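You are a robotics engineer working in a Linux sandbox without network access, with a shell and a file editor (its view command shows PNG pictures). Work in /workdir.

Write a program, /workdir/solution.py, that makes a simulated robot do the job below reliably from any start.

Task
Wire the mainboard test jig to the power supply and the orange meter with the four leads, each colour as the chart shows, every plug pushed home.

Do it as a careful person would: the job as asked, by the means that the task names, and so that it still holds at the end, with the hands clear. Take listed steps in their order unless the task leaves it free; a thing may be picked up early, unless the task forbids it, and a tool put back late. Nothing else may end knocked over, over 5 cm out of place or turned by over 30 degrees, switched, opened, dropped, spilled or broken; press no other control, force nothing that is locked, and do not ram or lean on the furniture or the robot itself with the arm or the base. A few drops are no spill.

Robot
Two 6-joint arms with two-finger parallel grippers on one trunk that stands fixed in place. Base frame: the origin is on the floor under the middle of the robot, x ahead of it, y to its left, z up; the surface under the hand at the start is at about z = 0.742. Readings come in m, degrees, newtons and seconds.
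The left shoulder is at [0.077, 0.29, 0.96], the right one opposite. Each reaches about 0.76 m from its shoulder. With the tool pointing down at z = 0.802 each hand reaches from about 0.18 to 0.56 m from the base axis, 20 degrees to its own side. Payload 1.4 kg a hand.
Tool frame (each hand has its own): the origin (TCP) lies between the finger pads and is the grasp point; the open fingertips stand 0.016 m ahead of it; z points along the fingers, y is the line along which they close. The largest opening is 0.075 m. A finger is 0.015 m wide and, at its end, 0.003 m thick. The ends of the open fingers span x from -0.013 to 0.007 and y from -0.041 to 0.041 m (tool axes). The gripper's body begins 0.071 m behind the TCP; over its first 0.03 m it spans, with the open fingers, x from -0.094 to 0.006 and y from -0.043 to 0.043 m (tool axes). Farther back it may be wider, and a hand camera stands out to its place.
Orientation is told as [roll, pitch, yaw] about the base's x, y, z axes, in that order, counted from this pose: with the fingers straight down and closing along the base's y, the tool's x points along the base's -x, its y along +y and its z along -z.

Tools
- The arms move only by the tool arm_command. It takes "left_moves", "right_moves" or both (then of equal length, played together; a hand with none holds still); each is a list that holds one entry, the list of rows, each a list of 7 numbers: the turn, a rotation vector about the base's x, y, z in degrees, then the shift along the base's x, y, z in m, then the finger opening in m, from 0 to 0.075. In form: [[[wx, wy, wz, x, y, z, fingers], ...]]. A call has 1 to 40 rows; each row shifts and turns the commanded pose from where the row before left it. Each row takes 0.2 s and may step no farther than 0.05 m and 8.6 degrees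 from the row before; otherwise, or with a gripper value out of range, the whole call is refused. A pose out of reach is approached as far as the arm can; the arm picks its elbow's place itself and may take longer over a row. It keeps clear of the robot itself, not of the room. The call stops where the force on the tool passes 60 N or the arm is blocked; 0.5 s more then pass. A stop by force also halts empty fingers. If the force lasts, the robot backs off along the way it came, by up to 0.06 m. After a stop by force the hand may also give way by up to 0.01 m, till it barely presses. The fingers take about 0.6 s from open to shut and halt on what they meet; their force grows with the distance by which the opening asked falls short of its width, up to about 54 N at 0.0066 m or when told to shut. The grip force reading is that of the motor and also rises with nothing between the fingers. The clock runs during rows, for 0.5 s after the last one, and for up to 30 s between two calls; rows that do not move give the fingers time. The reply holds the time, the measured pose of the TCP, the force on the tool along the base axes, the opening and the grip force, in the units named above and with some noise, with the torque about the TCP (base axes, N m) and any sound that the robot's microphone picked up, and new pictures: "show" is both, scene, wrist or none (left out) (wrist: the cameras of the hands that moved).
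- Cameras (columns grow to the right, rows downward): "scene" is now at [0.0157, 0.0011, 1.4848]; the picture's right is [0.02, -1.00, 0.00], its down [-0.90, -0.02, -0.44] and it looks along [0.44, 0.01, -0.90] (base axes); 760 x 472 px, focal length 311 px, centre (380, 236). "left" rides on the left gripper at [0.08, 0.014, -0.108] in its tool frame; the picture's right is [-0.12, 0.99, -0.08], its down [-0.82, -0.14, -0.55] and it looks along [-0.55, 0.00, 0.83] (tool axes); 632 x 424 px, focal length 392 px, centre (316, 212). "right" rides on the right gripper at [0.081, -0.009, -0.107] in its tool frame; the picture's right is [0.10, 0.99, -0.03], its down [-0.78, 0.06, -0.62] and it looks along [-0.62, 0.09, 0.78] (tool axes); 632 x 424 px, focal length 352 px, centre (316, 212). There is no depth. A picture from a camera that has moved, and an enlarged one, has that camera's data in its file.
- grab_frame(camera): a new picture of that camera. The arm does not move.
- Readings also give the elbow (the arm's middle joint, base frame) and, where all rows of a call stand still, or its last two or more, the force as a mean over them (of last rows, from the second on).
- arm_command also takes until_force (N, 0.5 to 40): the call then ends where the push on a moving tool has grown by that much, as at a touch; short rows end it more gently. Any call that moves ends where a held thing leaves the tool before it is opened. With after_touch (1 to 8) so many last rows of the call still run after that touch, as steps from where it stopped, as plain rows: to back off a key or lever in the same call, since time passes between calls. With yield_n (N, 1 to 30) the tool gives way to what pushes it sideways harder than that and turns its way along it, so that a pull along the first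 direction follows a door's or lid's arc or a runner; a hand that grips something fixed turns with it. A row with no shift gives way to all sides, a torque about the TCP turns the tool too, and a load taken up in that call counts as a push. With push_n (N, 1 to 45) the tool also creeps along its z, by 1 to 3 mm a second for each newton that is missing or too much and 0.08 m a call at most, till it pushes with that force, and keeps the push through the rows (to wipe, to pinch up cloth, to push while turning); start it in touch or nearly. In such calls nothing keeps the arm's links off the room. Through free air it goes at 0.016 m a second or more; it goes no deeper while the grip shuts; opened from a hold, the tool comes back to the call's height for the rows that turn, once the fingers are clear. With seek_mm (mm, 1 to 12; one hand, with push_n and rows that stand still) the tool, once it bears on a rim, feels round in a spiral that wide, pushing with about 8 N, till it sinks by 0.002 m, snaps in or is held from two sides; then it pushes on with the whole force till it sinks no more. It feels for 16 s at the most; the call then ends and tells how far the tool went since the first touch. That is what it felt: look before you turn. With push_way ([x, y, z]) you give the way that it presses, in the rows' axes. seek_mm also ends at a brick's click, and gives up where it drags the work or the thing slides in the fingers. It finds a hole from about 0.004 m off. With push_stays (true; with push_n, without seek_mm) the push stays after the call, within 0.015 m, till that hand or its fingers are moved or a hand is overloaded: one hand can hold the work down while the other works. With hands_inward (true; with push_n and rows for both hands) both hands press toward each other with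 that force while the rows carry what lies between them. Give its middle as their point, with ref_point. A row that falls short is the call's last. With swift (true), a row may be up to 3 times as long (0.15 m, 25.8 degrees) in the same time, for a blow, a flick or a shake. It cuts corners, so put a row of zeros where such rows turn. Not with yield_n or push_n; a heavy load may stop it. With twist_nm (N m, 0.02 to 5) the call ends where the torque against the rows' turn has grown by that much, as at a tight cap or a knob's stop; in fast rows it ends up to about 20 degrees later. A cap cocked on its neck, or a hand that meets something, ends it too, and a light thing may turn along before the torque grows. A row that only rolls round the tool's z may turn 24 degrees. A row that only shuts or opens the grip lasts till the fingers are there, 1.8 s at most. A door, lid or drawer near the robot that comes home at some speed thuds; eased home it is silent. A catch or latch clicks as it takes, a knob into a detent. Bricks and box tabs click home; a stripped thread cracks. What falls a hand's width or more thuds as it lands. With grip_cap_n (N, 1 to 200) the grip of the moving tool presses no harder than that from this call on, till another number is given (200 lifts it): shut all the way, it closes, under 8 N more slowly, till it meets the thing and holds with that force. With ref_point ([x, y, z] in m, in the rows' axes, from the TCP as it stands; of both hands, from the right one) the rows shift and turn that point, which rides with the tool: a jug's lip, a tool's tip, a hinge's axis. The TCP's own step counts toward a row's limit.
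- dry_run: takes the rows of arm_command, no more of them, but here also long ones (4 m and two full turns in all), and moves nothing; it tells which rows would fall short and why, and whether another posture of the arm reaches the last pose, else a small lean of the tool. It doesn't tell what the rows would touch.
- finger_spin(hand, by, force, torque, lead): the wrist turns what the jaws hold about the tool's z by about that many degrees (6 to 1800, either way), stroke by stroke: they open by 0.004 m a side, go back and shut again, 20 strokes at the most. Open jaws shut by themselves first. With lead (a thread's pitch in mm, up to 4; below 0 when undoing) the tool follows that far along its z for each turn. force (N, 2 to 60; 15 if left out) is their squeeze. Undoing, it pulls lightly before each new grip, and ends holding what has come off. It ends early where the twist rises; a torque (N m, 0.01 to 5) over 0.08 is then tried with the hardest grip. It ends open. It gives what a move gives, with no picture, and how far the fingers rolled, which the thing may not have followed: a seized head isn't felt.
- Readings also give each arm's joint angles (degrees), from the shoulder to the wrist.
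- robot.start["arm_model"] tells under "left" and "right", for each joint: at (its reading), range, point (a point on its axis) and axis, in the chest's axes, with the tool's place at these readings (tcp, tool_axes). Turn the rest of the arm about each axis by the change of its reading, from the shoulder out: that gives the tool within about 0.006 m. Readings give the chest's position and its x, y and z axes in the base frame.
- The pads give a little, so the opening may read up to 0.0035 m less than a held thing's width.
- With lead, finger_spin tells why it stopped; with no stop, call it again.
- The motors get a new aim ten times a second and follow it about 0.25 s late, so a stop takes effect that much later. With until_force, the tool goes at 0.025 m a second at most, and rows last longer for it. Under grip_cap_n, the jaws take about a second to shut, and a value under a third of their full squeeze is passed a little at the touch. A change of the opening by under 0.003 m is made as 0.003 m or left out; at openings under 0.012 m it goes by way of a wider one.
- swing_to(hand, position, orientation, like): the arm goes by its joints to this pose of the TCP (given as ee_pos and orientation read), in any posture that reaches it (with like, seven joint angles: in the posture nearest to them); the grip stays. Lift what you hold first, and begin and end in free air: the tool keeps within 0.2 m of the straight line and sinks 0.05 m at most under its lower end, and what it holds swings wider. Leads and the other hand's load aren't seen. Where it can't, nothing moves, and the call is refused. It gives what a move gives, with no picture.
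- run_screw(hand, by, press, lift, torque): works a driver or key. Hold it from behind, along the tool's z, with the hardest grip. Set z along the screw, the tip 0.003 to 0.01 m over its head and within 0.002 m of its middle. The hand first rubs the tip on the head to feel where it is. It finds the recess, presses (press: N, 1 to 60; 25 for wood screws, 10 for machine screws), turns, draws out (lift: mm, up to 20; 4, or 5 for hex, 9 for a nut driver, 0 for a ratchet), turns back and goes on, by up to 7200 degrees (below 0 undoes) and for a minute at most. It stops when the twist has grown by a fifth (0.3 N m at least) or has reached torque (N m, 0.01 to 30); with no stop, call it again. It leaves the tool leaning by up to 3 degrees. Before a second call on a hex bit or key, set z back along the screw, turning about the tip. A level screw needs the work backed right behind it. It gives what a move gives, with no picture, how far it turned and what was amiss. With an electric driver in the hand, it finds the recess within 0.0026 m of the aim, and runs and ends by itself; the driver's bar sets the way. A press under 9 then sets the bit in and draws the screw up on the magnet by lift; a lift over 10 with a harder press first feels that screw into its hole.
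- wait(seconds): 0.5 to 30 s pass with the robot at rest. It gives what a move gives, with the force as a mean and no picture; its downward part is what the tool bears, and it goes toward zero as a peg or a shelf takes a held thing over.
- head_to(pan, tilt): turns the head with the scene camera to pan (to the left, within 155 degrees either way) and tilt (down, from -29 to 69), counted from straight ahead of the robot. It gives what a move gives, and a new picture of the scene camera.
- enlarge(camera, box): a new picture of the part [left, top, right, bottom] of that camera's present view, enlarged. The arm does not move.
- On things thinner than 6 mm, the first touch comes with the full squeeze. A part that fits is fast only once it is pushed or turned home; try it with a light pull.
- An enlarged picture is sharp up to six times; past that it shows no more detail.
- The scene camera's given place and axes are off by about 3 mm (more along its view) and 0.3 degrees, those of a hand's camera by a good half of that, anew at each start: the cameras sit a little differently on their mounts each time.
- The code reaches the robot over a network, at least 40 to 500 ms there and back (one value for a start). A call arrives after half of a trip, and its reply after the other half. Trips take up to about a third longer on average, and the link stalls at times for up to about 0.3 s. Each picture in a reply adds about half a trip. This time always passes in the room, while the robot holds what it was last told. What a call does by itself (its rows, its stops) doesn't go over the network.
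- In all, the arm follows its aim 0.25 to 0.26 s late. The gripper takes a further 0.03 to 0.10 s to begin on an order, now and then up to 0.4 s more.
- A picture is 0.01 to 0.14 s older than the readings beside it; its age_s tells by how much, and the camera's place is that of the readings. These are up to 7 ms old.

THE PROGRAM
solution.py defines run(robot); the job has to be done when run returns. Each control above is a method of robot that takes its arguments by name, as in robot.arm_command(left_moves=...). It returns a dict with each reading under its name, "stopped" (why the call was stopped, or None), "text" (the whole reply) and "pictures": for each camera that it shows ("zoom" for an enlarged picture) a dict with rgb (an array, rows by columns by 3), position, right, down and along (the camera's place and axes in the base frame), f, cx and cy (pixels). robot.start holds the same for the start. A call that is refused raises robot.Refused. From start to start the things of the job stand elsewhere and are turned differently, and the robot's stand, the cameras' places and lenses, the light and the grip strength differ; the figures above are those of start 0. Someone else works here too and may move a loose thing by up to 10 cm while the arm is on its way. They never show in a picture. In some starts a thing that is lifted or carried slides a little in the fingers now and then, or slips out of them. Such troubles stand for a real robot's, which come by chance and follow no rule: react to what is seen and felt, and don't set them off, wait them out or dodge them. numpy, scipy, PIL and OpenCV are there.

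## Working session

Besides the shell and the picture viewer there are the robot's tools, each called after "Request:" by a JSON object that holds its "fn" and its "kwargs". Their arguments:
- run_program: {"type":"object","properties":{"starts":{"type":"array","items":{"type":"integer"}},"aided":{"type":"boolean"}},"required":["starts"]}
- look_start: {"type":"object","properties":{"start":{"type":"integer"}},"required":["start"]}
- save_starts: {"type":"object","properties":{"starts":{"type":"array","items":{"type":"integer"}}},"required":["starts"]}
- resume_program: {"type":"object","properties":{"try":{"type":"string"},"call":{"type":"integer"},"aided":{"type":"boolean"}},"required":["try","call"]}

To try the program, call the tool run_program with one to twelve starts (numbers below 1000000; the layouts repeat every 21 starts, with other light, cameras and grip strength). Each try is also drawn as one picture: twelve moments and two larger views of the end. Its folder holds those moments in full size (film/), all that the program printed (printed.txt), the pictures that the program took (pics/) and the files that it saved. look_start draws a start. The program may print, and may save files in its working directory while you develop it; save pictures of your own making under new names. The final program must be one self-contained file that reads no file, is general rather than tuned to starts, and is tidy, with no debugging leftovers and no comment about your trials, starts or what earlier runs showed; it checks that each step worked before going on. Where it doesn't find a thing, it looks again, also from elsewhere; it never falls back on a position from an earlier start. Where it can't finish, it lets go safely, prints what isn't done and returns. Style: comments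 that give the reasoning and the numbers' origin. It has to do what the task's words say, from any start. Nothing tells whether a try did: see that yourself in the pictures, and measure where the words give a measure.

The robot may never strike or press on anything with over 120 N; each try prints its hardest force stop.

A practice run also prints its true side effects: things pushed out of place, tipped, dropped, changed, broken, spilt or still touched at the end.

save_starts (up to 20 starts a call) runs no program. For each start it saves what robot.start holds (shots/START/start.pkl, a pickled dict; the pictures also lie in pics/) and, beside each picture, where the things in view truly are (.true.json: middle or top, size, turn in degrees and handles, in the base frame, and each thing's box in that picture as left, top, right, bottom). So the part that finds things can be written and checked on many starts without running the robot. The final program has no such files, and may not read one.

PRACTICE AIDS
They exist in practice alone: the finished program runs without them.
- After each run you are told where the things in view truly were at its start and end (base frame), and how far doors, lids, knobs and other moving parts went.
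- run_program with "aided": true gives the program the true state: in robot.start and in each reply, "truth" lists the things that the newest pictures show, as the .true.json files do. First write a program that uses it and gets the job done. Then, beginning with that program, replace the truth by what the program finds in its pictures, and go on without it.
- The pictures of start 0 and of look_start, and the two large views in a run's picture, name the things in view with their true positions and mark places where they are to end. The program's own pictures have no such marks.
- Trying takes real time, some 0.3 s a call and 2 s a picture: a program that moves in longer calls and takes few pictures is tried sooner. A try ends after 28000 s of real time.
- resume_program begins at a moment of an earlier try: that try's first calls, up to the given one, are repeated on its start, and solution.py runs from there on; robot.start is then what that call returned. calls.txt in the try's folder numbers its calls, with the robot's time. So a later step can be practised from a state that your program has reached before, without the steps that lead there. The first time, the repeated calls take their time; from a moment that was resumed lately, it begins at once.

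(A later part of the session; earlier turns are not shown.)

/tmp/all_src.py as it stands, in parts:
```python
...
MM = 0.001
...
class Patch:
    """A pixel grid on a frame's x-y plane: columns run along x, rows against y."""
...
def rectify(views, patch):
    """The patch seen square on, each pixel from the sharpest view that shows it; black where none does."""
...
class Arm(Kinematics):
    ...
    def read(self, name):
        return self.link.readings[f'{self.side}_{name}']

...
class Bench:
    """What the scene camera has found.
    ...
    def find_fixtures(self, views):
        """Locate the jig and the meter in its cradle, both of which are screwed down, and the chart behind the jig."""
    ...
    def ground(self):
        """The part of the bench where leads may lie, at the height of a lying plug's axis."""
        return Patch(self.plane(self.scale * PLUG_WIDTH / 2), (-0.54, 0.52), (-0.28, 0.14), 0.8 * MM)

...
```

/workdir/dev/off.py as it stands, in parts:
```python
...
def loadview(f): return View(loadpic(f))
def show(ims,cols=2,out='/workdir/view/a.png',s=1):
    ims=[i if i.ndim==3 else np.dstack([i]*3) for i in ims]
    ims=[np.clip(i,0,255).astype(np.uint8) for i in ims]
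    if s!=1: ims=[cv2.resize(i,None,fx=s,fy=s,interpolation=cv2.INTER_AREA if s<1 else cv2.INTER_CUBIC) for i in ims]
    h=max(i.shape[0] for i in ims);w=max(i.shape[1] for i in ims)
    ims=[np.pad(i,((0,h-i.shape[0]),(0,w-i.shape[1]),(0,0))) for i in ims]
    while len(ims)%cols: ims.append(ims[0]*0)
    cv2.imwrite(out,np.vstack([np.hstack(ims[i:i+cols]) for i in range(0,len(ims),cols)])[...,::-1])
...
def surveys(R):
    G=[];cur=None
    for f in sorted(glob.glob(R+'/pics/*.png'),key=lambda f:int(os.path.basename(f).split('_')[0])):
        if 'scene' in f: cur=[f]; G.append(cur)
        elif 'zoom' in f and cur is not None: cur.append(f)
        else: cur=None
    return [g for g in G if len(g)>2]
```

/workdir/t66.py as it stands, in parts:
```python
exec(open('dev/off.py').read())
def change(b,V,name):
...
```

View /workdir/view/a.png

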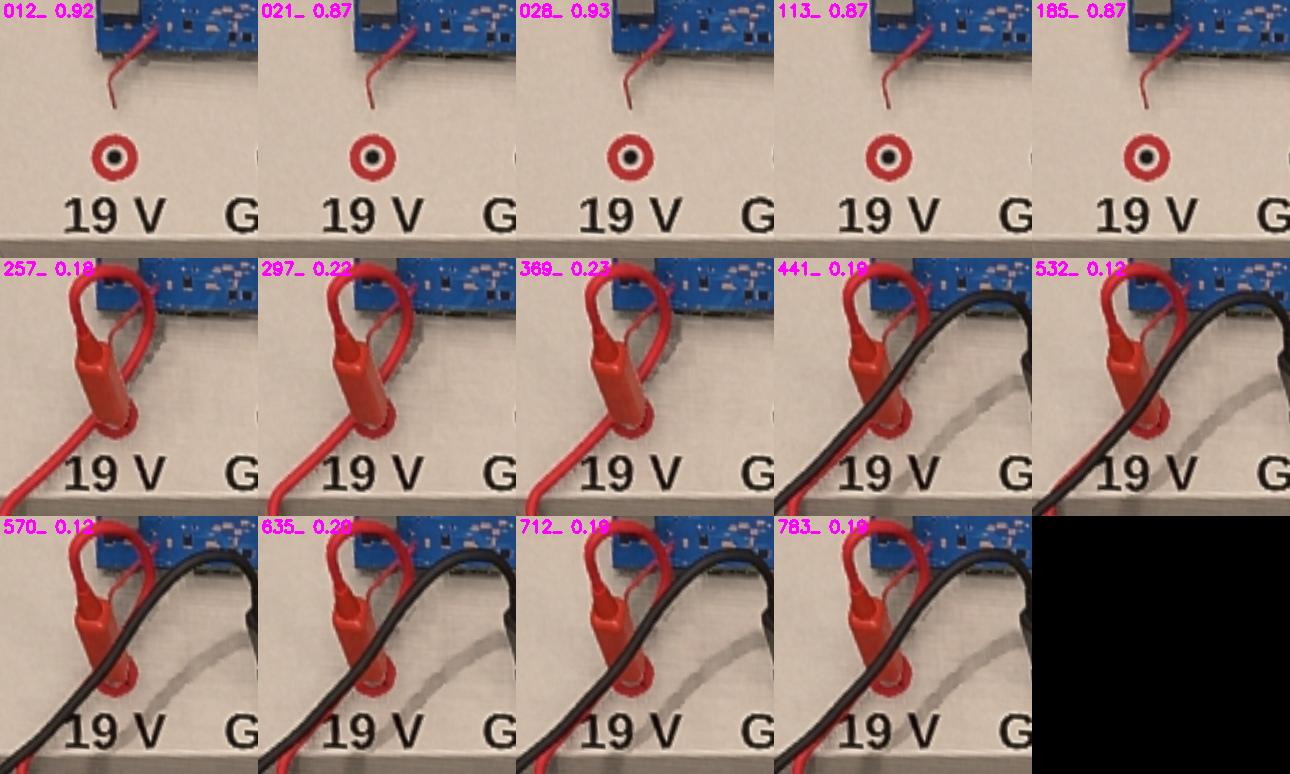

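```bash
cd /workdir && sed -n '1215,1760p' solution.py
```

```text
    if np.median(norm(misses(x))) > 2:
        return False
    for arm, error in zip(arms, errors):
        arm.error = error
    bench.height += stretch * (bench.height - bench.eye[2])
    return True


# ---------------------------------------------------------------- ways of holding and inserting a plug

JAW_GAP = 26 * MM           # the opening round a 12 mm plug: more than the arm errs by, and little room is taken
HOVER = 0.06                # the height from which the hand comes straight down, and to which it lifts

# `pin` is the frame of a plug that is home: its origin is the body's middle, and x points into the socket.
Insertion = namedtuple('Insertion', 'cost pilot hold pin')


def hold_at(lean, camera_ahead, back, thickness):
    """The tool's frame within that of a thing that lies on the bench (x toward its pin, z up).

    The fingers lean toward the pin, and their tips rest on the bench, `back` behind the thing's middle."""
    axes = turn([0, 1, 0], -lean) @ np.diag([1.0, -1, -1] if camera_ahead else [-1.0, 1, -1])
    tips = np.array([[-12.5, 0, 16], [0, 0, 16], [6, 0, 16]]) * MM @ axes.T      # heel, middle and toe of a fingertip
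    return Frame([-back - tips[1, 0], 0, -tips[:, 2].min() - thickness / 2], axes)


def insertions(pilot, name, toward):
    """For each hold with which this arm can bring a plug home in the socket, the best roll about the pin.

    `toward` is the direction in which the cable will leave."""
    arm, bench, panel = pilot.arm, pilot.bench, pilot.bench.sockets[name].panel
    # Leaning farther, the gripper's heel (29 degrees) or its camera (50) would meet the bench at the pick.
    leans = [(lean, True) for lean in range(29, -8, -6)] + [(lean, False) for lean in range(50, -1, -10)]
    rolls = np.arange(-180, 180, 4) * DEG
    pins = panel.axes @ turn(UP, rolls) @ np.transpose([[0, 0, -1], [-1, 0, 0], [0, 1, 0]])
    if name in bench.proud:         # a plug that stands there already is to be taken by its faces
        pins = bench.pins[name].axes @ turn([1, 0, 0], np.arange(4) * 90 * DEG)
    home = panel.world(bench.scale * PLUG_LENGTH / 2 * UP)
    spare = np.array([6, 6, 14, 20, 20, 12]) * DEG      # by this much the joints are aimed farther for the push
    options = []
    for lean, camera_ahead in leans:
        hold = hold_at(lean * DEG, camera_ahead, (4 if 'supply' in name else 1) * MM, bench.scale * PLUG_WIDTH)
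        poses = [arm.solve(pins @ hold.axes, home + pins @ (hold.origin - [out, 0, 0]))
                 for out in (0, PIN_LENGTH + 12 * MM)]
        room = np.min([pilot.room(q, PLUG_WIDTH + 3 * MM) for q in poses], axis=0)
        # Wanted are room, a straight wrist, range to spare, and that the cable falls away from the hand.
        cost = (np.maximum(8 * MM - room, 0) / (6 * MM)) ** 2 + poses[0][:, 4] ** 2
        cost += (np.minimum(arm.slack(poses[0], spare), 0) / (8 * DEG)) ** 2
        if 'supply' in name:        # the camera should face the panel
            cost += 0.5 * rolls ** 2 + 1.5 * camera_ahead
        else:
            cost += 0.4 * (1 - pins @ hold.axes[:, 2] @ toward)
        if name in bench.proud:     # the steeper the fingers, the harder they can push
            cost += (50 - lean) / 15
        best = cost.argmin()
        if room[best] > -10 * MM:
            options.append(Insertion(cost[best], pilot, hold, Frame(home, pins[best])))
    return options


def can_take(pilot, hold, middles, azimuths):
    """Which of these lying plugs the hand can come down on with that hold."""
    axes, able = turn(UP, azimuths), np.ones(len(azimuths), bool)
    for height in (6 * MM, HOVER):
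        if able.any():
            q = pilot.arm.solve(axes[able] @ hold.axes, (middles + axes @ hold.origin)[able] + height * UP)
            able[able] = pilot.room(q, JAW_GAP) > 0
    return able


# ---------------------------------------------------------------- handling

# The finger openings that go with a good grip. A plug is square, and may be caught by its faces or by its edges.
PLUG_READS, EDGE_READS, CABLE_READS = (9 * MM, 17.5 * MM), (12.5 * MM, 17.5 * MM), (0.4 * MM, 5 * MM)
BEND = 0.55     # mm per N by which the fingers stay behind where the motors read them when they press sideways
INWARD = np.array([1.0, 0, 0])
TOUCH = 2.5 * INWARD        # half of what makes the supply slide


def descend(pilot, grasp, lowest, slant=np.zeros(3)):
    """Lower the hand to a height over the grasp, or until it is held up; returns the height that it has come to."""
    arm = pilot.arm
    pilot.hop(arm.reach(grasp.moved(HOVER * UP)), slant)
    arm.approach([grasp.moved(height * MM * UP) for height in (42, 30, 21, 15)])
    height = np.inf
    for aim in np.arange(11 * MM, lowest - MM, -3 * MM):
        arm.press([grasp.moved(aim * UP)])
        before, height = height, (arm.frame().origin - grasp.origin)[2]
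        # Higher up than the bench can be, a hand that only lags is more likely held by a joint's friction.
        if height > aim + 2 * MM and (height < 4 * MM or before - height < MM):
            break
    arm.press([grasp.moved((height - MM) * UP)])
    return height


def square_up(pilot, grasp):
    """Change a grip on a plug's edges, in which it would swivel under the push, for one on its faces.

    It is the cable's twist that stands a plug on an edge. So the hand rolls until the fingers meet its faces,
    and rolls back with just so much play between them that it settles on the bench."""
    arm, lying = pilot.arm, grasp @ pilot.hold.inverse()
    for roll in (25 * DEG, -25 * DEG):
        poses = [lying @ Frame((4 * share - 1) * MM * UP, turn(INWARD, share * roll)) @ pilot.hold
                 for share in np.linspace(0, 1, 6)]
        if (EDGE_READS[0] < arm.read('grip_width') < EDGE_READS[1] and
                pilot.room(arm.reach(poses[-1].moved(6 * MM * UP))[None], JAW_GAP)[0] > 0):
            arm.grip(21 * MM)
            arm.press(poses)
            arm.grip(arm.grip(0) + 3.5 * MM)
            arm.press(poses[::-1])
            arm.grip(0)


def pick(pilot, plug, hold, widths):
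    """Take a lead with that hold. The fingertips are set on the bench, which fixes the height of the grip."""
    arm, grasp = pilot.arm, Frame.level(plug.middle, plug.azimuth) @ hold
    arm.opening = JAW_GAP
    if descend(pilot, grasp, -4 * MM) < 7 * MM:     # they may stand on a cable, but on nothing thicker
        pilot.hold = hold
        arm.grip(0)
        square_up(pilot, grasp)
    width = arm.read('grip_width')
    # A cable that is caught beside the plug reads like a grip on its edges.
    with_cable = width > EDGE_READS[0] and pilot.bench.crowding(plug.colour, plug.middle, plug.azimuth, PLUG_WIDTH) > 8
    if with_cable or not widths[0] < width < widths[1]:
        arm.grip(JAW_GAP)
        pilot.hold = None
    arm.press([grasp.moved(share * HOVER * UP) for share in (0.3, 0.6, 1)])
    if not pilot.hold:
        pilot.bench.misses.append(grasp.world(FINGERTIPS))
        raise Failed(f'the fingers stayed {width / MM:.1f} mm apart and did not get the {plug.colour} lead')


def lay_down(pilot, place):
    """Lay the held plug on the bench in the pose `place`.

    One that hangs by its cable would slide off to any side if it were lowered straight down. So the hand comes
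    down at a slant, which sets the plug down first and lays the cable out behind it."""
    grasp = place @ pilot.hold
    descend(pilot, grasp, 2 * MM, loose_end(pilot.hold) * place.axes @ [1.3, 0, 1])
    pilot.arm.grip(JAW_GAP)
    pilot.hold = None
    pilot.arm.press([grasp.moved(share * HOVER * UP) for share in (0.3, 0.6, 1)])


def dangle(pilot, top):
    """Hold the lead so that its cable hangs down from that point, or as near to it as the arm can."""
    arm, random, count = pilot.arm, pilot.random, 6000
    misses = random.normal(0, 1, (count, 3)) * random.uniform(0, 0.3, (count, 1)) ** 2
    tool = pilot.postures(top + misses, [30, -50, -110], [170, 50, 110])
    bend = apply(tool, pilot.hold.local([-0.055, 0, 0]))        # the cable turns down this far behind the held plug
    q = arm.solve(tool, top + misses - bend)
    # With the fingers raised, the cable would fall back over the hand.
    cost = 30 * norm(misses) + 15 * bend[:, 2] + 2 * np.maximum(tool[:, 2, 2], 0) + 0.5 * norm((q - arm.q)[:, 3:])
    cost += 200 * np.maximum(0.03 - pilot.room(q, PLUG_WIDTH), 0)
    best = cost.argmin()
    pilot.go(q[best])


def stroke(arm, poses):
    """Lead the fingertips along a level line of poses, against whatever holds them back."""
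    way, force = unit(poses[-1].origin - poses[0].origin), 0
    for pose in poses:
        # A leaning hand that is held back would dig in. So it makes up for its lag, and lifts a little.
        arm.press([pose], force * (way + 0.3 * UP), FINGERTIPS)
        lag = (pose.world(FINGERTIPS) - arm.frame().world(FINGERTIPS)) @ way / MM
        force = np.clip(force + 0.3 * (lag - 2), 0, 12)     # the wrist gives 1 mm for each 0.3 N


def shove(pilots, spots, free=1):
    """Lead the shut fingertips along a level line of points, the first `free` of which are to touch no device.

    The hand leans as there is the most room. False if no arm can do it."""
    way = unit(spots[-1] - spots[0])
    checks = [(spot, np.eye(3)) for spot in [spots[0] + HOVER * UP, *spots[:free]]]
    checks.append((spots[0], turn(np.cross(UP, way), 10 * DEG)))        # as it tilts when its tips are held back
    for pilot in pilots:
        arm, tools = pilot.arm, pilot.postures(np.tile(spots[0], (2000, 1)), [130, -35, -110], [220, 35, 110])
        room = np.where(arm.slack(arm.solve(tools, spots[-1] - tools @ FINGERTIPS)) > 5 * DEG, 1.0, -1)
        for spot, tilt in checks:
            tools, room = tools[room > 0], room[room > 0]
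            if len(tools):
                room = np.minimum(room, pilot.room(arm.solve(tilt @ tools, spot - tilt @ tools @ FINGERTIPS), 0))
        if np.any(room > 0):
            poses = [Frame(spot - tools[room.argmax()] @ FINGERTIPS, tools[room.argmax()]) for spot in spots]
            arm.opening = 0
            pilot.hop(arm.reach(poses[0].moved(HOVER * UP)))
            arm.approach([poses[0].moved(share * HOVER * UP) for share in (0.6, 0.35, 0.2)])
            stroke(arm, poses)
            halfway = poses[len(poses) // 2]
            arm.press([halfway, halfway.moved(HOVER * UP)])
            return True
    return False


def turn_supply(pilots, angle):
    """Turn the supply about its rear by pushing its side near the front, as low as may be so that it does not tip."""
    bench = pilots[0].bench
    # Friction and the arm's bending keep the fingertips about 6 mm behind their aim.
    pushes = np.linspace(-0.02, 6 * MM + SUPPLY_PIVOT[1] * abs(angle), 20) - bench.scale * SUPPLY_SIZE[0] / 2
    if not any(shove(pilots, [bench.supply.world([np.sign(angle) * push, 0.012, height]) for push in pushes])
               for height in (0.04, 0.07, 0.1)):
        raise Failed('neither arm can turn the supply')


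def rake(pilots, plug):
    """Draw a plug out into the open by its sleeve, body or pin: shut fingers get in where open ones do not."""
    bench, random = pilots[0].bench, pilots[0].random
    lines = [plug.middle + along * MM * heading(plug.azimuth) - 2 * MM * UP +
             np.outer(np.linspace(-gap * MM, 0.09, 8), heading(plug.azimuth + way * DEG))
             for along, gap in ((-22, 12), (0, 16), (22, 12)) for way in (-120, -90, -60, 60, 90, 120)]
    lines.sort(key=lambda line: -bench.free_ground(plug.colour, line).sum() * random.uniform(0.7, 1))
    if not any(shove(pilots, line) for line in lines[:9]):
        raise Failed(f'no way was found to get at the {plug.colour} plug')


def wipe_off(pilots, point, azimuth):
    """Push a cable sideways off a panel, and as nearly as may be toward the mat's middle, which gives it slack."""
    ways = heading(azimuth + np.array([-135, -110, -90, -70, -45, 45, 70, 90, 110, 135]) * DEG)
    ways = ways[np.argsort(ways @ (point - pilots[0].bench.frame.world([0, -0.15, 0])))]
    if not any(shove(pilots, point - 2 * MM * UP + np.outer(np.linspace(-0.012, length, 8), way), free=8)
               for length in (0.07, 0.025) for way in ways):
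        raise Failed('the cable that lies across it is out of reach')


def comb(pilots, hole, azimuth):
    """Push a cable out from under an upright plug, with a fingertip on the panel at each side, if there is room."""
    asides, leans = (0, 15, -15, 30, -30), (25, 12, 0, 38)              # degrees, in the order of preference
    for aside, lean, camera_ahead, pilot in itertools.product(asides, leans, (True, False), pilots):
        hold, way = hold_at(lean * DEG, camera_ahead, 0, 0), azimuth + aside * DEG
        spots = hole + np.outer(np.linspace(-22, 18, 9) * MM, heading(way))
        if can_take(pilot, hold, spots, [way] * len(spots)).all():
            poses = [Frame.level(spot, way) @ hold for spot in spots]
            pilot.arm.opening = JAW_GAP
            height = descend(pilot, poses[0], -4 * MM)
            stroke(pilot.arm, [pose.moved((height - 1.5 * MM) * UP) for pose in poses])
            # The fingers go all the way back before they rise, since the cable may have ridden up on one.
            pilot.arm.press([poses[0].moved(rise * UP) for rise in (height + 3 * MM, HOVER)])
            return


def hold_down_supply(pilot):
    """Bear down on the supply's top with the shut fingertips, which more than doubles what it takes to slide it.

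    Returns the hand's pose, or None if it cannot get there."""
    arm, bench = pilot.arm, pilot.bench
    _, depth, height = bench.scale * SUPPLY_SIZE
    spots = bench.supply.world(pilot.random.uniform([-0.03, 0.05, height], [0.03, depth - 0.02, height], (3000, 3)))
    tools = pilot.postures(spots, [120, -35, -110], [220, 35, 110])
    low, high = [arm.solve(tools, spots + rise * UP - tools @ FINGERTIPS) for rise in (0.015, HOVER)]
    # The robot keeps the arms' aims apart, and that of a pushing hand lies about 0.04 m beyond it.
    gap = pilot.gap_to_mate(*pilot.spheres(low, 0)) - 0.04
    gap[np.minimum(pilot.room(low, 0), pilot.room(high, 0)) < 0.01] = -1
    best = np.argmin(tools[:, 2, 2] - 20 * np.minimum(gap, 0.06))       # upright, if there is room
    if gap[best] < 0:
        return None
    pose = Frame(spots[best] - tools[best] @ FINGERTIPS, tools[best])
    arm.opening = 0
    try:
        pilot.go(arm.reach(pose.moved(HOVER * UP)))
        arm.approach([pose.moved(share * HOVER * UP) for share in (0.6, 0.35, 0.2)])
        arm.press([pose])
        arm.press([pose], bench.supply.axes @ [0, -5, -25], FINGERTIPS)
    except Failed as trouble:
        print(f'The supply cannot be held down: {trouble}.')
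        return None
    return pose


def sight_socket(insertion, name):
    """The socket's hole as the hand camera sees it, from a pose as near to the insertion's as shows it well."""
    pilot = insertion.pilot
    arm, bench, socket = pilot.arm, pilot.bench, pilot.bench.sockets[name]
< truncated lines 274-290 >
...ray = ring.point - socket.panel.origin, unit(ring.point - views[0].frame.origin)
            # The next socket is over twice that far away, and a cable across the ring takes up to half of its score.
            if ring.colour == socket.colour and ring.score > 0.45 and norm(miss) < 12 * MM:
                return ring.point - ray * (miss @ ray)      # along the ray the picture tells nothing
        cost[aside == aside[best]] += 1
    return None


class Pin:
    """The pin of a held plug at its socket.

    Its tip's place is counted in mm from the hole as seen: inward, across the fingers, and the way that they point.
    The hole may lie about 5 mm from where it was seen, so the pin is set down 10 mm short of it and slid across."""

    CLEAR = -24     # the depth from which the pin comes, and to which it backs off

    def __init__(self, insertion, hole, leeway=0):
        self.pilot, self.arm = insertion.pilot, insertion.pilot.arm
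        self.tip = insertion.hold.local([self.pilot.bench.scale * (PLUG_LENGTH / 2 + PIN_LENGTH), 0, 0])
        self.tool = (insertion.pin @ insertion.hold).axes
        inward = insertion.pin.axes[:, 0]
        across = unit(np.cross(self.tool[:, 2], inward))
        self.hole = Frame(hole, np.transpose([inward, across, np.cross(inward, across)]))
        self.down = -UP @ self.hole.axes * (1 - INWARD)     # across the pin, so zero for an upright one
        self.level, self.supply = norm(self.down) > 0.5, self.pilot.bench.supply
        self.plugs_home = self.arm.link.snaps - self.arm.link.pops
        self.surface = 4                    # the depth at which the panel is met; the arm's bending adds to it
        self.expected = (-leeway, 12)       # the depths between which that is believable
        self.deepest = PIN_LENGTH / MM + 3  # beyond this, the plug slips in the fingers or the device slides
        self.brace = None                   # the pose in which the other hand holds the device

    def pose(self, place, roll=0):
        axes = turn(self.hole.axes[:, 0], roll * DEG) @ self.tool
        return Frame(self.hole.world(np.multiply(place, MM)) - axes @ self.tip, axes)

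    def place(self):
        return self.hole.local(self.arm.frame().world(self.tip)) / MM

    def felt(self):
        """The force with which the tip presses, as far as the motors can tell."""
        return -np.array(self.arm.read('wrist_force')) @ self.hole.axes

    def press(self, place, force=np.zeros(3), rolls=(0,)):
        self.arm.press([self.pose(place, roll) for roll in rolls], self.hole.axes @ force, self.tip)
        return self.place()

    def snapped(self):
        return self.arm.link.snaps - self.arm.link.pops > self.plugs_home

    def land(self, lane, along):
        """Set the tip on the panel, which is where it stays behind its aim and a light push gets it no farther.

        It comes from high enough up that the joints' friction, worth up to 8 mm, is all taken up on the way."""
        self.arm.press([self.pose([depth, lane, along]) for depth in (self.CLEAR, -15)])
        self.arm.approach([self.pose([depth, lane, along]) for depth in (-12, -9, -6.5)])
        for depth in range(-4, 15, 2):
            tip = self.press([depth, lane, along])[0]
            overdue = self.level and depth > self.surface + 3       # the supply may give way to less than can be felt
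            if overdue or (depth > tip + 2.5 and self.press([tip, lane, along], TOUCH)[0] < tip + 1.5):
                if not self.expected[0] < tip < self.expected[1]:
                    break
                self.surface, self.expected = tip, (tip - 4, tip + 4)
                return
        self.press([self.CLEAR, lane, along])
        raise Failed('the pin did not meet the panel where it should, so the plug or the panel has shifted')

    def nudge(self):
        """A light, straight push that sinks a tip which is on the hole's bevel; returns how deep it then is."""
        return self.press(self.place(), 4 * INWARD, (6, -6, 0))[0] - self.surface

    def sweep(self, lane, along):
        """Slide the tip over the panel; True if it seems to be caught.

        The tip slides the way the fingers point, which drives a caught pin in rather than out."""
        self.land(lane, along)
        aim, place, trail = np.array([self.surface, lane, along]), self.place(), []
        while True:
            before, place = place, self.press(aim, TOUCH)
            # A tip that sticks must not be forced on: 11 N turn the plug in the fingers.
            # Unless it is at the hole, it is lifted so that it catches up with its aim.
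            if self.felt()[2] > 5 and place[0] - self.surface < 1.5:
                if self.nudge() > 2:
                    return True
                self.press(aim - 1.5 * INWARD)
                place = self.press(aim, TOUCH)
            lag = aim[2] - place[2]
            trail.append([place[0], lag])
            self.surface, drag = np.median(trail[:-3] or trail[:1], axis=0)
            # In the hole, the tip has sunk by more than the readings scatter, and it stays behind its aim.
            if (place[0] - self.surface > 1.5 and lag - drag > 2.5) or lag > 10:
                self.nudge()
                return True
            if place[2] - 0.6 * lag > 8:        # the arm bends, so the tip drags still farther behind than is read
                return False
            # A step is shorter than the reach of the hole. Steering has no effect unless the tip is moving.
            steer = 0.25 * np.clip(place[2] - before[2], 0, 2) * (lane - place[1])
            aim[1:] = np.clip(aim[1] + steer, lane - 3, lane + 3), aim[2] + 1.4

    def twists(self, span):
        """Rolls (degrees) that turn the plug to and fro through that span, or as much of it as there is room for."""
        slid = max(self.place()[0] - self.surface - PIN_LENGTH / MM, 0) if self.level else 0
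        self.pilot.bench.place_supply(self.supply.moved(slid * MM * self.hole.axes[:, 0]))
        rolls = np.arange(-span, span + 1, 2)
        poses, middle = [self.pose([12 + slid, 0, 0], roll) for roll in rolls], len(rolls) // 2
        q = self.arm.solve(np.array([pose.axes for pose in poses]), np.array([pose.origin for pose in poses]))
        gaps = self.pilot.gaps(q, PLUG_WIDTH)
        blocked = np.any(gaps < np.minimum(gaps[:, [middle]] - 2 * MM, -5 * MM), axis=0)     # the margins allow 5 mm
        blocked = (blocked | (self.arm.slack(q) < 3 * DEG)) & (np.abs(rolls) > 4)
        free = sorted(rolls[~blocked & (blocked.cumsum() == blocked.cumsum()[middle])], key=abs)[:middle + 1]
        ends = [0, max(free), min(free), 0]
        return np.concatenate([np.linspace(a, b, 2 + abs(b - a) // 7)[1:] for a, b in zip(ends, ends[1:])])

    def push(self, span, hardest=32):
        """Push ever harder until the plug is home or it is plain that it will not go. True if the pin is in the hole.

        The socket's spring takes up to about 20 N, but the supply slides under 5. So a level pin also bears down,
        the more so if the supply gives way. Twisting takes away the friction that this causes in the socket."""
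        mouth = place = tip = self.place()
        down, fingers = self.down, self.tool[:, 2] @ self.hole.axes
        stiff = self.tool @ unit(self.arm.hand + self.tip) @ self.hole.axes
        force, share, relief, missed = 5, 0.8, 0, False
        for count in range(60):
            last = self.snapped()       # it snaps 1.5 mm short of home, and a little more takes it the rest of the way
            force += 2 * last
            load = force * INWARD + (2 if self.brace else min(share * force, 28)) * down
            aim = mouth + (place - mouth) * INWARD + ((place - mouth) @ down) * down
            try:
                place = self.press(aim, load - relief * stiff, self.twists(span))
            except Failed as trouble:
                print(f'Easing off: {trouble}.')
                break
            before, tip = tip, place - BEND * (load - (load @ fingers) * fingers)
            depth, gain, drop = tip[0] - self.surface, tip[0] - before[0], (tip - mouth) @ down
            # The first 7 mm of a socket are free, and it keeps a level pin from dropping.
            missed = (count > 1 and place[0] - self.surface < 4.5) or (drop > 5 and depth < 7)
            strained = force > hardest or norm(self.felt()) > 42     # the robot stops a move at 60 N
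            if last or missed or strained or drop > 9 or depth > self.deepest:
                break
            # On the line from the wrist to the tip, a millimetre's error makes 8 N; friction reads as up to 12.
            relief = max(relief + 0.7 * ((self.felt() - load) @ stiff - 12), 0)
            if depth > 13 and gain > 1:         # deeper than where a plug snaps: the supply is sliding
                share = min(share + 0.15, 1.4)
            force = max(5, force * np.interp(gain, [0, 2.5, 5], [1.25, 1, 0.9]))        # no harder while it moves
        self.press(tip - max((tip - mouth) @ down - 3, 0) * down, 1.5 * INWARD)      # right a plug that has tilted
        return self.snapped() or not missed

    def steady_supply(self):
        """Have the other hand hold the supply if it can. If not, the supply may slide for a while and is drawn back."""
        self.draw_back()
        self.brace = hold_down_supply(self.pilot.mate)
        self.deepest = self.place()[0] - self.surface + 25

    def draw_back(self):
        """Bring the supply back by its plug if it has slid away. Lifting a little eases it and locks the pin."""
        if self.brace:
            self.pilot.mate.arm.press([self.brace, self.brace.moved(HOVER * UP)])
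        place, snapped = self.place(), self.snapped()
        slid = place[0] - self.surface - PIN_LENGTH / MM
        if snapped:         # the plug holds well enough to make up for earlier tries too
            slid += max(self.pilot.bench.strayed(self.supply)[0] @ self.hole.axes[:, 0], 0) / MM
        if slid > 15:       # less may be only the arm's bending, and does no harm
            for back in np.arange(0, slid + 8, 8):
                if self.snapped() == snapped and self.arm.slack(self.arm.reach(self.pose(place - back * INWARD))) > 0:
                    self.press(place - back * INWARD, -3 * self.down)
            for force in (6, 1.5):          # seat the plug again
                self.press(self.place(), force * (INWARD + self.down), self.twists(14))

    def regrip(self):
        """Let the plug straighten itself in case it is wedged, and take it farther back in case the fingers are
        what has met the panel."""
        place = self.place()
        if not self.level:      # an upright plug that has not snapped is 12 mm deep at most
            place[0] = min(place[0], self.surface + 12)
        self.deepest = max(self.deepest, place[0] - self.surface + 7)
        self.arm.grip(self.arm.read('grip_width') + 8 * MM)
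        self.tip = self.tip + 3 * MM * self.hole.axes[:, 0] @ self.tool
        self.arm.approach(3 * [self.pose(place)])
        if self.arm.grip(0) < PLUG_READS[0]:
            self.let_go()
            raise Failed('the plug fell out of the socket')

    def let_go(self):
        """Open the fingers by 4 mm a side, and draw them straight back as far as there is room."""
        self.arm.grip(self.arm.read('grip_width') + 8 * MM)
        self.pilot.hold = None
        hand = self.arm.frame()
        path = self.arm.solve(hand.axes, hand.world(np.outer([5, 12, 20, 30, 45, 60, 80, 100], -MM * UP)))
        free = self.pilot.room(path, self.arm.opening) > -5 * MM
        self.arm.move(path[:2 + np.argmin(np.r_[free[2:], False])])

    def enter(self, twist):
        """Search lane by lane. Where it was only friction that caught the tip, it is set down again farther on."""
        for lane in (0, 2.2, -2.2, 4.4, -4.4):      # a hole catches from about 1.7 mm off
            along, caught = -10, True
            while caught and along < 5:
                caught = self.sweep(lane, along)
                if (caught or self.snapped()) and self.push(twist):
                    return
                along = max(along + 2.5, self.place()[2] - 3)
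                self.press([self.CLEAR, *self.place()[1:]])
        raise Failed('the pin did not find the hole')

    def insert(self, twist):
        """True if the plug went home; False if it is left in the socket short of that."""
        self.pilot.hop(self.arm.reach(self.pose([self.CLEAR, 0, -10])))
        try:
            self.enter(twist)
            for remedy in [self.steady_supply, self.regrip] * 2 if self.level else [self.regrip] * 2:
                if not self.snapped():
                    remedy()
                    if not self.push(40):
                        self.press([self.CLEAR, *self.place()[1:]])
                        raise Failed('the pin came out of the hole again')
            self.draw_back()
        except Failed as trouble:
            # A plug that is in has to be left there: pulling at it would lift the meter out of its cradle.
            if not self.pilot.hold or self.place()[0] < self.surface + 5:
                raise
            print(f'Leaving the plug as it is: {trouble}.')
        self.let_go()
        return self.snapped()

    def reseat(self):
        """Take hold of an upright plug that is in its socket, and push it home again."""
        place = (PIN_LENGTH / MM - 3, 0, 3)     # 3 mm farther between the fingers, in case they fall short
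        grasp = self.pose(place)
        way = [grasp.moved(-back * MM * grasp.axes[:, 2]) for back in (45, 32, 22, 14, 8, 4, 0)]
        self.arm.opening = JAW_GAP
        self.pilot.hop(self.arm.reach(way[0]))
        self.arm.approach(way[1:])
        try:
            if self.arm.grip(0) < PLUG_READS[0]:
                raise Failed('the fingers missed its plug')
            self.surface = self.place()[0] - place[0]
            self.push(14, hardest=17)       # no snap will tell when it is there, so it gets what a stiff socket takes
        finally:
            self.let_go()
# ---------------------------------------------------------------- the job


# `lifts` are the places over which a loose lead is to be held up. `options` are the good ways into the socket, and
# `insertion` is the one to take, or None if the plug is first to be laid ready for them.
Task = namedtuple('Task', 'cost name plug lifts options insertion')


class Job:
    """Chooses and takes the steps."""

    def __init__(self, robot):
        self.link = Link(robot)
        self.bench = Bench(self.link)
        self.pilots = [Pilot(Arm(self.link, side), self.bench) for side in ('left', 'right')]
        self.pilots[0].mate, self.pilots[1].mate = self.pilots[::-1]
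        self.random = np.random.default_rng(0)
        self.wiring, self.tries, self.wipes, self.reseats, self.turns = {}, Counter(), Counter(), Counter(), 0
        self.failures = Counter()       # for each socket, how many of the latest tries in a row have gone wrong
```

```bash
cd /workdir && sed -n '800,935p' solution.py; ls runs/089_start81/pics/*.png | xargs -n1 basename | sort -n | grep -v zoom | tr '\n' ' '
```

```text
        patch = self.ground()
        self.mat = np.median(rectify(views, Patch(self.frame, (-0.3, 0.3), (-0.2, -0.06), 3 * MM)), axis=(0, 1))
        face = Patch(self.sockets['meter COM'].panel, (-0.03, 0.03), (0.01, 0.07), 3 * MM)
        if np.median(rectify(views, face) / self.mat) > 0.65:       # a third for the meter's face, 1 for the mat
            raise Failed('the meter was not found in its cradle')
        self.find_supply(views)
        self.visible = self.open_ground(patch, self.eye)
        self.maps, self.cables, self.plugs, self.unseen = {}, {}, [], []
        for colour, likeness in lead_maps(rectify(views, patch), self.mat).items():
            self.maps[colour] = self.visible * likeness
            self.cables[colour] = patch.world(pixels_of(opened(likeness > 0.5, 3)))
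            plugs = self.find_plugs(colour, self.maps[colour], patch, self.eye)
            for name in [name for name in self.wired if self.wired[name] == colour]:
                if not self.shows_plug(name, likeness):
                    self.unseen.append(name)
                    # One that has snapped home counts as out only if something else says so too.
                    spare = len(plugs) + len(self.anchors(colour)) > 2
                    if spare or self.link.pops or not self.snapped[name] or self.is_bare(views, name):
                        del self.wired[name]
            self.plugs += plugs[:2 - len(self.anchors(colour))]
        self.plugs += [self.hidden_plug(colour) for colour in self.maps
                       if len(self.anchors(colour)) < 2 and all(plug.colour != colour for plug in self.plugs)]
        self.proud = [name for name in self.wired if 'jig' in name and self.stands_out(views, name)]
        self.link.pops = 0

    def shows_plug(self, name, likeness):
        """Whether the lead's colour is seen where the core of its plug would stand in this socket."""
        patch = self.ground()
        core = self.sockets[name].panel.world(np.transpose(grid([-3, 0, 3], [-3, 0, 3], range(10, 29, 2))) * MM)
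        shown = np.mean(sample(likeness, patch.pixel(pierce(self.eye, core - self.eye, patch.frame))) > 0.5)
        # Cables may hide over half of a plug, but one that did not snap has to show clearly that it stands.
        return shown >= (0.3 if self.snapped[name] else 0.85)

    def is_bare(self, views, name):
        """A bare socket's ring scores over 0.7, what is left of it round a plug 0.63 at most."""
        patch = Patch(self.sockets[name].panel, (-0.02, 0.02), (-0.02, 0.02), 0.8 * MM)
        return any(ring.score > 0.7 and norm(ring.point - patch.frame.origin) < 8 * MM
                   for ring in find_rings(views, patch, self.scale * RING_RADIUS))

    def stands_out(self, views, name):
        """Whether a jig socket's metal bush shows between its collar and its plug, as from 1.5 mm short of home.

        A cable that is drawn round the plug's foot can wedge it up. Nothing is told where another one hides it."""
        panel = self.sockets[name].panel
        facing = Frame.level(panel.origin, azimuth_of(self.eye - panel.origin))
        others = np.vstack([points for colour, points in self.cables.items() if colour != self.wired[name]])
        places = facing.local(pierce(self.eye, others - self.eye, panel))[:, :2]
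        if np.any(np.all(np.abs(places) < [7 * MM, 4 * MM], axis=1)):
            return False
        strip = Patch(facing, (-8 * MM, self.scale * 4 * MM), (-2 * MM, 2 * MM), 0.25 * MM)
        colours = rectify(views, strip).mean(0) / self.mat
        # The last 4 mm of a plug that is home differ by about 0.05 from the rest of it, the bush by 0.3.
        return misfit(colours[-16:], np.median(colours, axis=0), 0.7, 1.4).max() > 0.15

    def anchors(self, colour):
        """Where the lead's cable leaves those of its plugs that are in."""
        return [self.sockets[name].panel.world((PLUG_LENGTH + SLEEVE_LENGTH) * UP)
                for name in self.wired if self.wired[name] == colour]

    def follow(self, colour, start, end=None):
        """Points along a lead. Where its colour is missing, it rather runs under something than over bare ground."""
        patch = self.ground()
        cover = cv2.dilate(np.max([*self.maps.values(), 1.0 - self.visible], axis=0), disc(3))
        toll = 1 + 10 * (1 - cv2.GaussianBlur(self.maps[colour], (0, 0), 1)) ** 2 + 30 * (1 - cover)
        ends = [patch.pixel(pierce(self.eye, point - self.eye, patch.frame))
                for point in (start, end) if point is not None]
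        return patch.world(ndimage.gaussian_filter1d(trace(toll, *ends) * 1.0, 6, axis=0, mode='nearest'))

    def hidden_plug(self, colour):
        """A stand-in for a plug that does not show: where its cable is last seen."""
        seen = largest_part(opened(self.maps[colour] > 0.6, 3))
        if not seen.any():
            raise Failed(f'the {colour} lead was not found')
        course = self.follow(colour, self.follow(colour, self.ground().world(pixels_of(seen)[0]))[-1])
        for anchor in self.anchors(colour):
            course = course if norm(course[0] - anchor) > norm(course[-1] - anchor) else course[::-1]
        return Plug(colour, course[0], azimuth_of(course[0] - course[:30][-1]), 0)

    def course(self, plug):
        """Points along the cable, from this plug on."""
        others = [other.middle for other in self.plugs if other.colour == plug.colour and other is not plug]
        return self.follow(plug.colour, plug.middle, *others, *self.anchors(plug.colour))

    def uncovered(self, plug):
        """The points of the cable's course up to where it first runs under another lead."""
        course = self.course(plug)
        pixels = self.ground().pixel(course)
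        others = np.max([sample(self.maps[other], pixels) for other in self.maps if other != plug.colour], axis=0)
        return course[:1 + np.argmax(np.r_[others > 0.7, True])]

    def overhangs(self, points):
        """Which points lie beyond the mat's front edge, a finger's width from the bench's own."""
        return self.frame.local(points)[:, 1] < MAT.low[1]

    def cable_over(self, name, colour):
        """The place and heading of any other lead's cable that a plug of this colour would pinch in the socket."""
        panel, ring = self.sockets[name]
        for other in sorted(set(LEAD_COLOURS) - {colour, ring, 'black'}):       # the holes themselves are black
            points = pierce(self.eye, self.cables[other] - self.eye, panel.moved(4 * MM * panel.axes[:, 2]))
            gaps = norm(panel.local(points)[:, :2])
            if np.sum(gaps < RING_RADIUS) > 10:         # a plug's corners reach as far as the ring
                near = points[gaps < 15 * MM]
                return near.mean(0), azimuth_of(np.linalg.eigh(np.cov(near.T))[1][:, -1])
        return None

    def cable_side(self, name):
        """The heading from a jig socket to where its lead comes nearest to passing under the plug's edge."""
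        plane = self.sockets[name].panel.moved(2 * MM * UP)
        points = pierce(self.eye, self.cables[self.wired[name]] - self.eye, plane)
        line = np.transpose(grid([5], [-18, -12, 12, 18], [0])) * MM        # beside the pin, clear of the collar

        def miss(azimuth):
            return norm(Frame.level(plane.origin, azimuth).world(line)[:, None] - points).min(1, initial=1).mean()

        return min(np.arange(0, 360, 10) * DEG, key=miss)

    def slack(self, colour, points):
        """By how much the lead's loose plug could go beyond the points; the bends at its two ends take 0.055 m."""
        return np.min([LEAD_LENGTH - 0.055 - norm(points - anchor) for anchor in self.anchors(colour)] +
                      [np.ones(len(points))], axis=0)

    def crowding(self, colour, middles, azimuths, width):
        """The area (mm2) of cables and plugs where the fingers would land round things of that colour and width."""
        along, across = grid(np.arange(-22, 17, 2) * MM, np.arange(-18, 19, 2) * MM)       # what open fingertips span
        offsets = np.c_[along, across, 0 * along] @ np.swapaxes(turn(UP, azimuths), -1, -2)
        pixels = self.ground().pixel(middles[..., None, :] + offsets)
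        beside = np.abs(across) > width / 2 + 4 * MM
        return 4 * np.any([(sample(likeness, pixels) > 0.6) & (beside | (other != colour))
                           for other, likeness in self.maps.items()], axis=0).sum(-1)

    def free_ground(self, colour, points):
        """How far the points lie from the other leads and from where the mat ends or is hidden."""
        patch = self.ground()
        free = self.visible & (MAT.distance(self.frame.local(patch.points())) < 0)
        for other, likeness in self.maps.items():
            free &= (likeness < 0.6) | (other == colour)
000_left.png 000_right.png 000_scene.png 002_left.png 004_left.png 008_right.png 010_right.png 013_scene.png 020_scene.png 022_scene.png 029_scene.png 036_left.png 039_left.png 042_left.png 045_left.png 048_left.png 051_left.png 054_left.png 057_left.png 060_left.png 063_left.png 066_left.png 068_left.png 071_left.png 074_left.png 079_right.png 082_right.png 084_right.png 087_right.png 089_right.png 092_right.png 094_right.png 097_right.png 099_right.png 102_right.png 104_right.png 107_right.png 109_right.png 112_right.png 114_scene.png 116_scene.png 158_scene.png 188_left.png 231_scene.png 261_right.png 298_scene.png 326_left.png 371_scene.png 408_scene.png 437_right.png 442_right.png 481_scene.png 518_scene.png 542_left.png 580_scene.png 617_scene.png 656_scene.png 680_left.png 717_scene.png 742_right.png 788_scene.png 813_right.png 865_scene.png 918_scene.png 948_scene.png 
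```

```bash
cd /workdir && cat > t67.py <<'E'
exec(open('dev/off.py').read())
R='runs/089_start81'; G=surveys(R)
b=Bench(None); b.height=756*MM-6*MM; V=[loadview(f) for f in G[0]]; b.find_fixtures(V)
ims=[]
for g in G[-12:]:
    V=[loadview(f) for f in g]; im=rectify(V,Patch(b.ground().frame,(-0.5,0.1),(-0.33,0.17),1.5*MM))
    cv2.putText(im,os.path.basename(g[0])[:4],(3,16),0,0.55,(255,0,255),2); ims.append(im)
show(ims,4)
E
python3 t67.py
```

```text
(no output)
```

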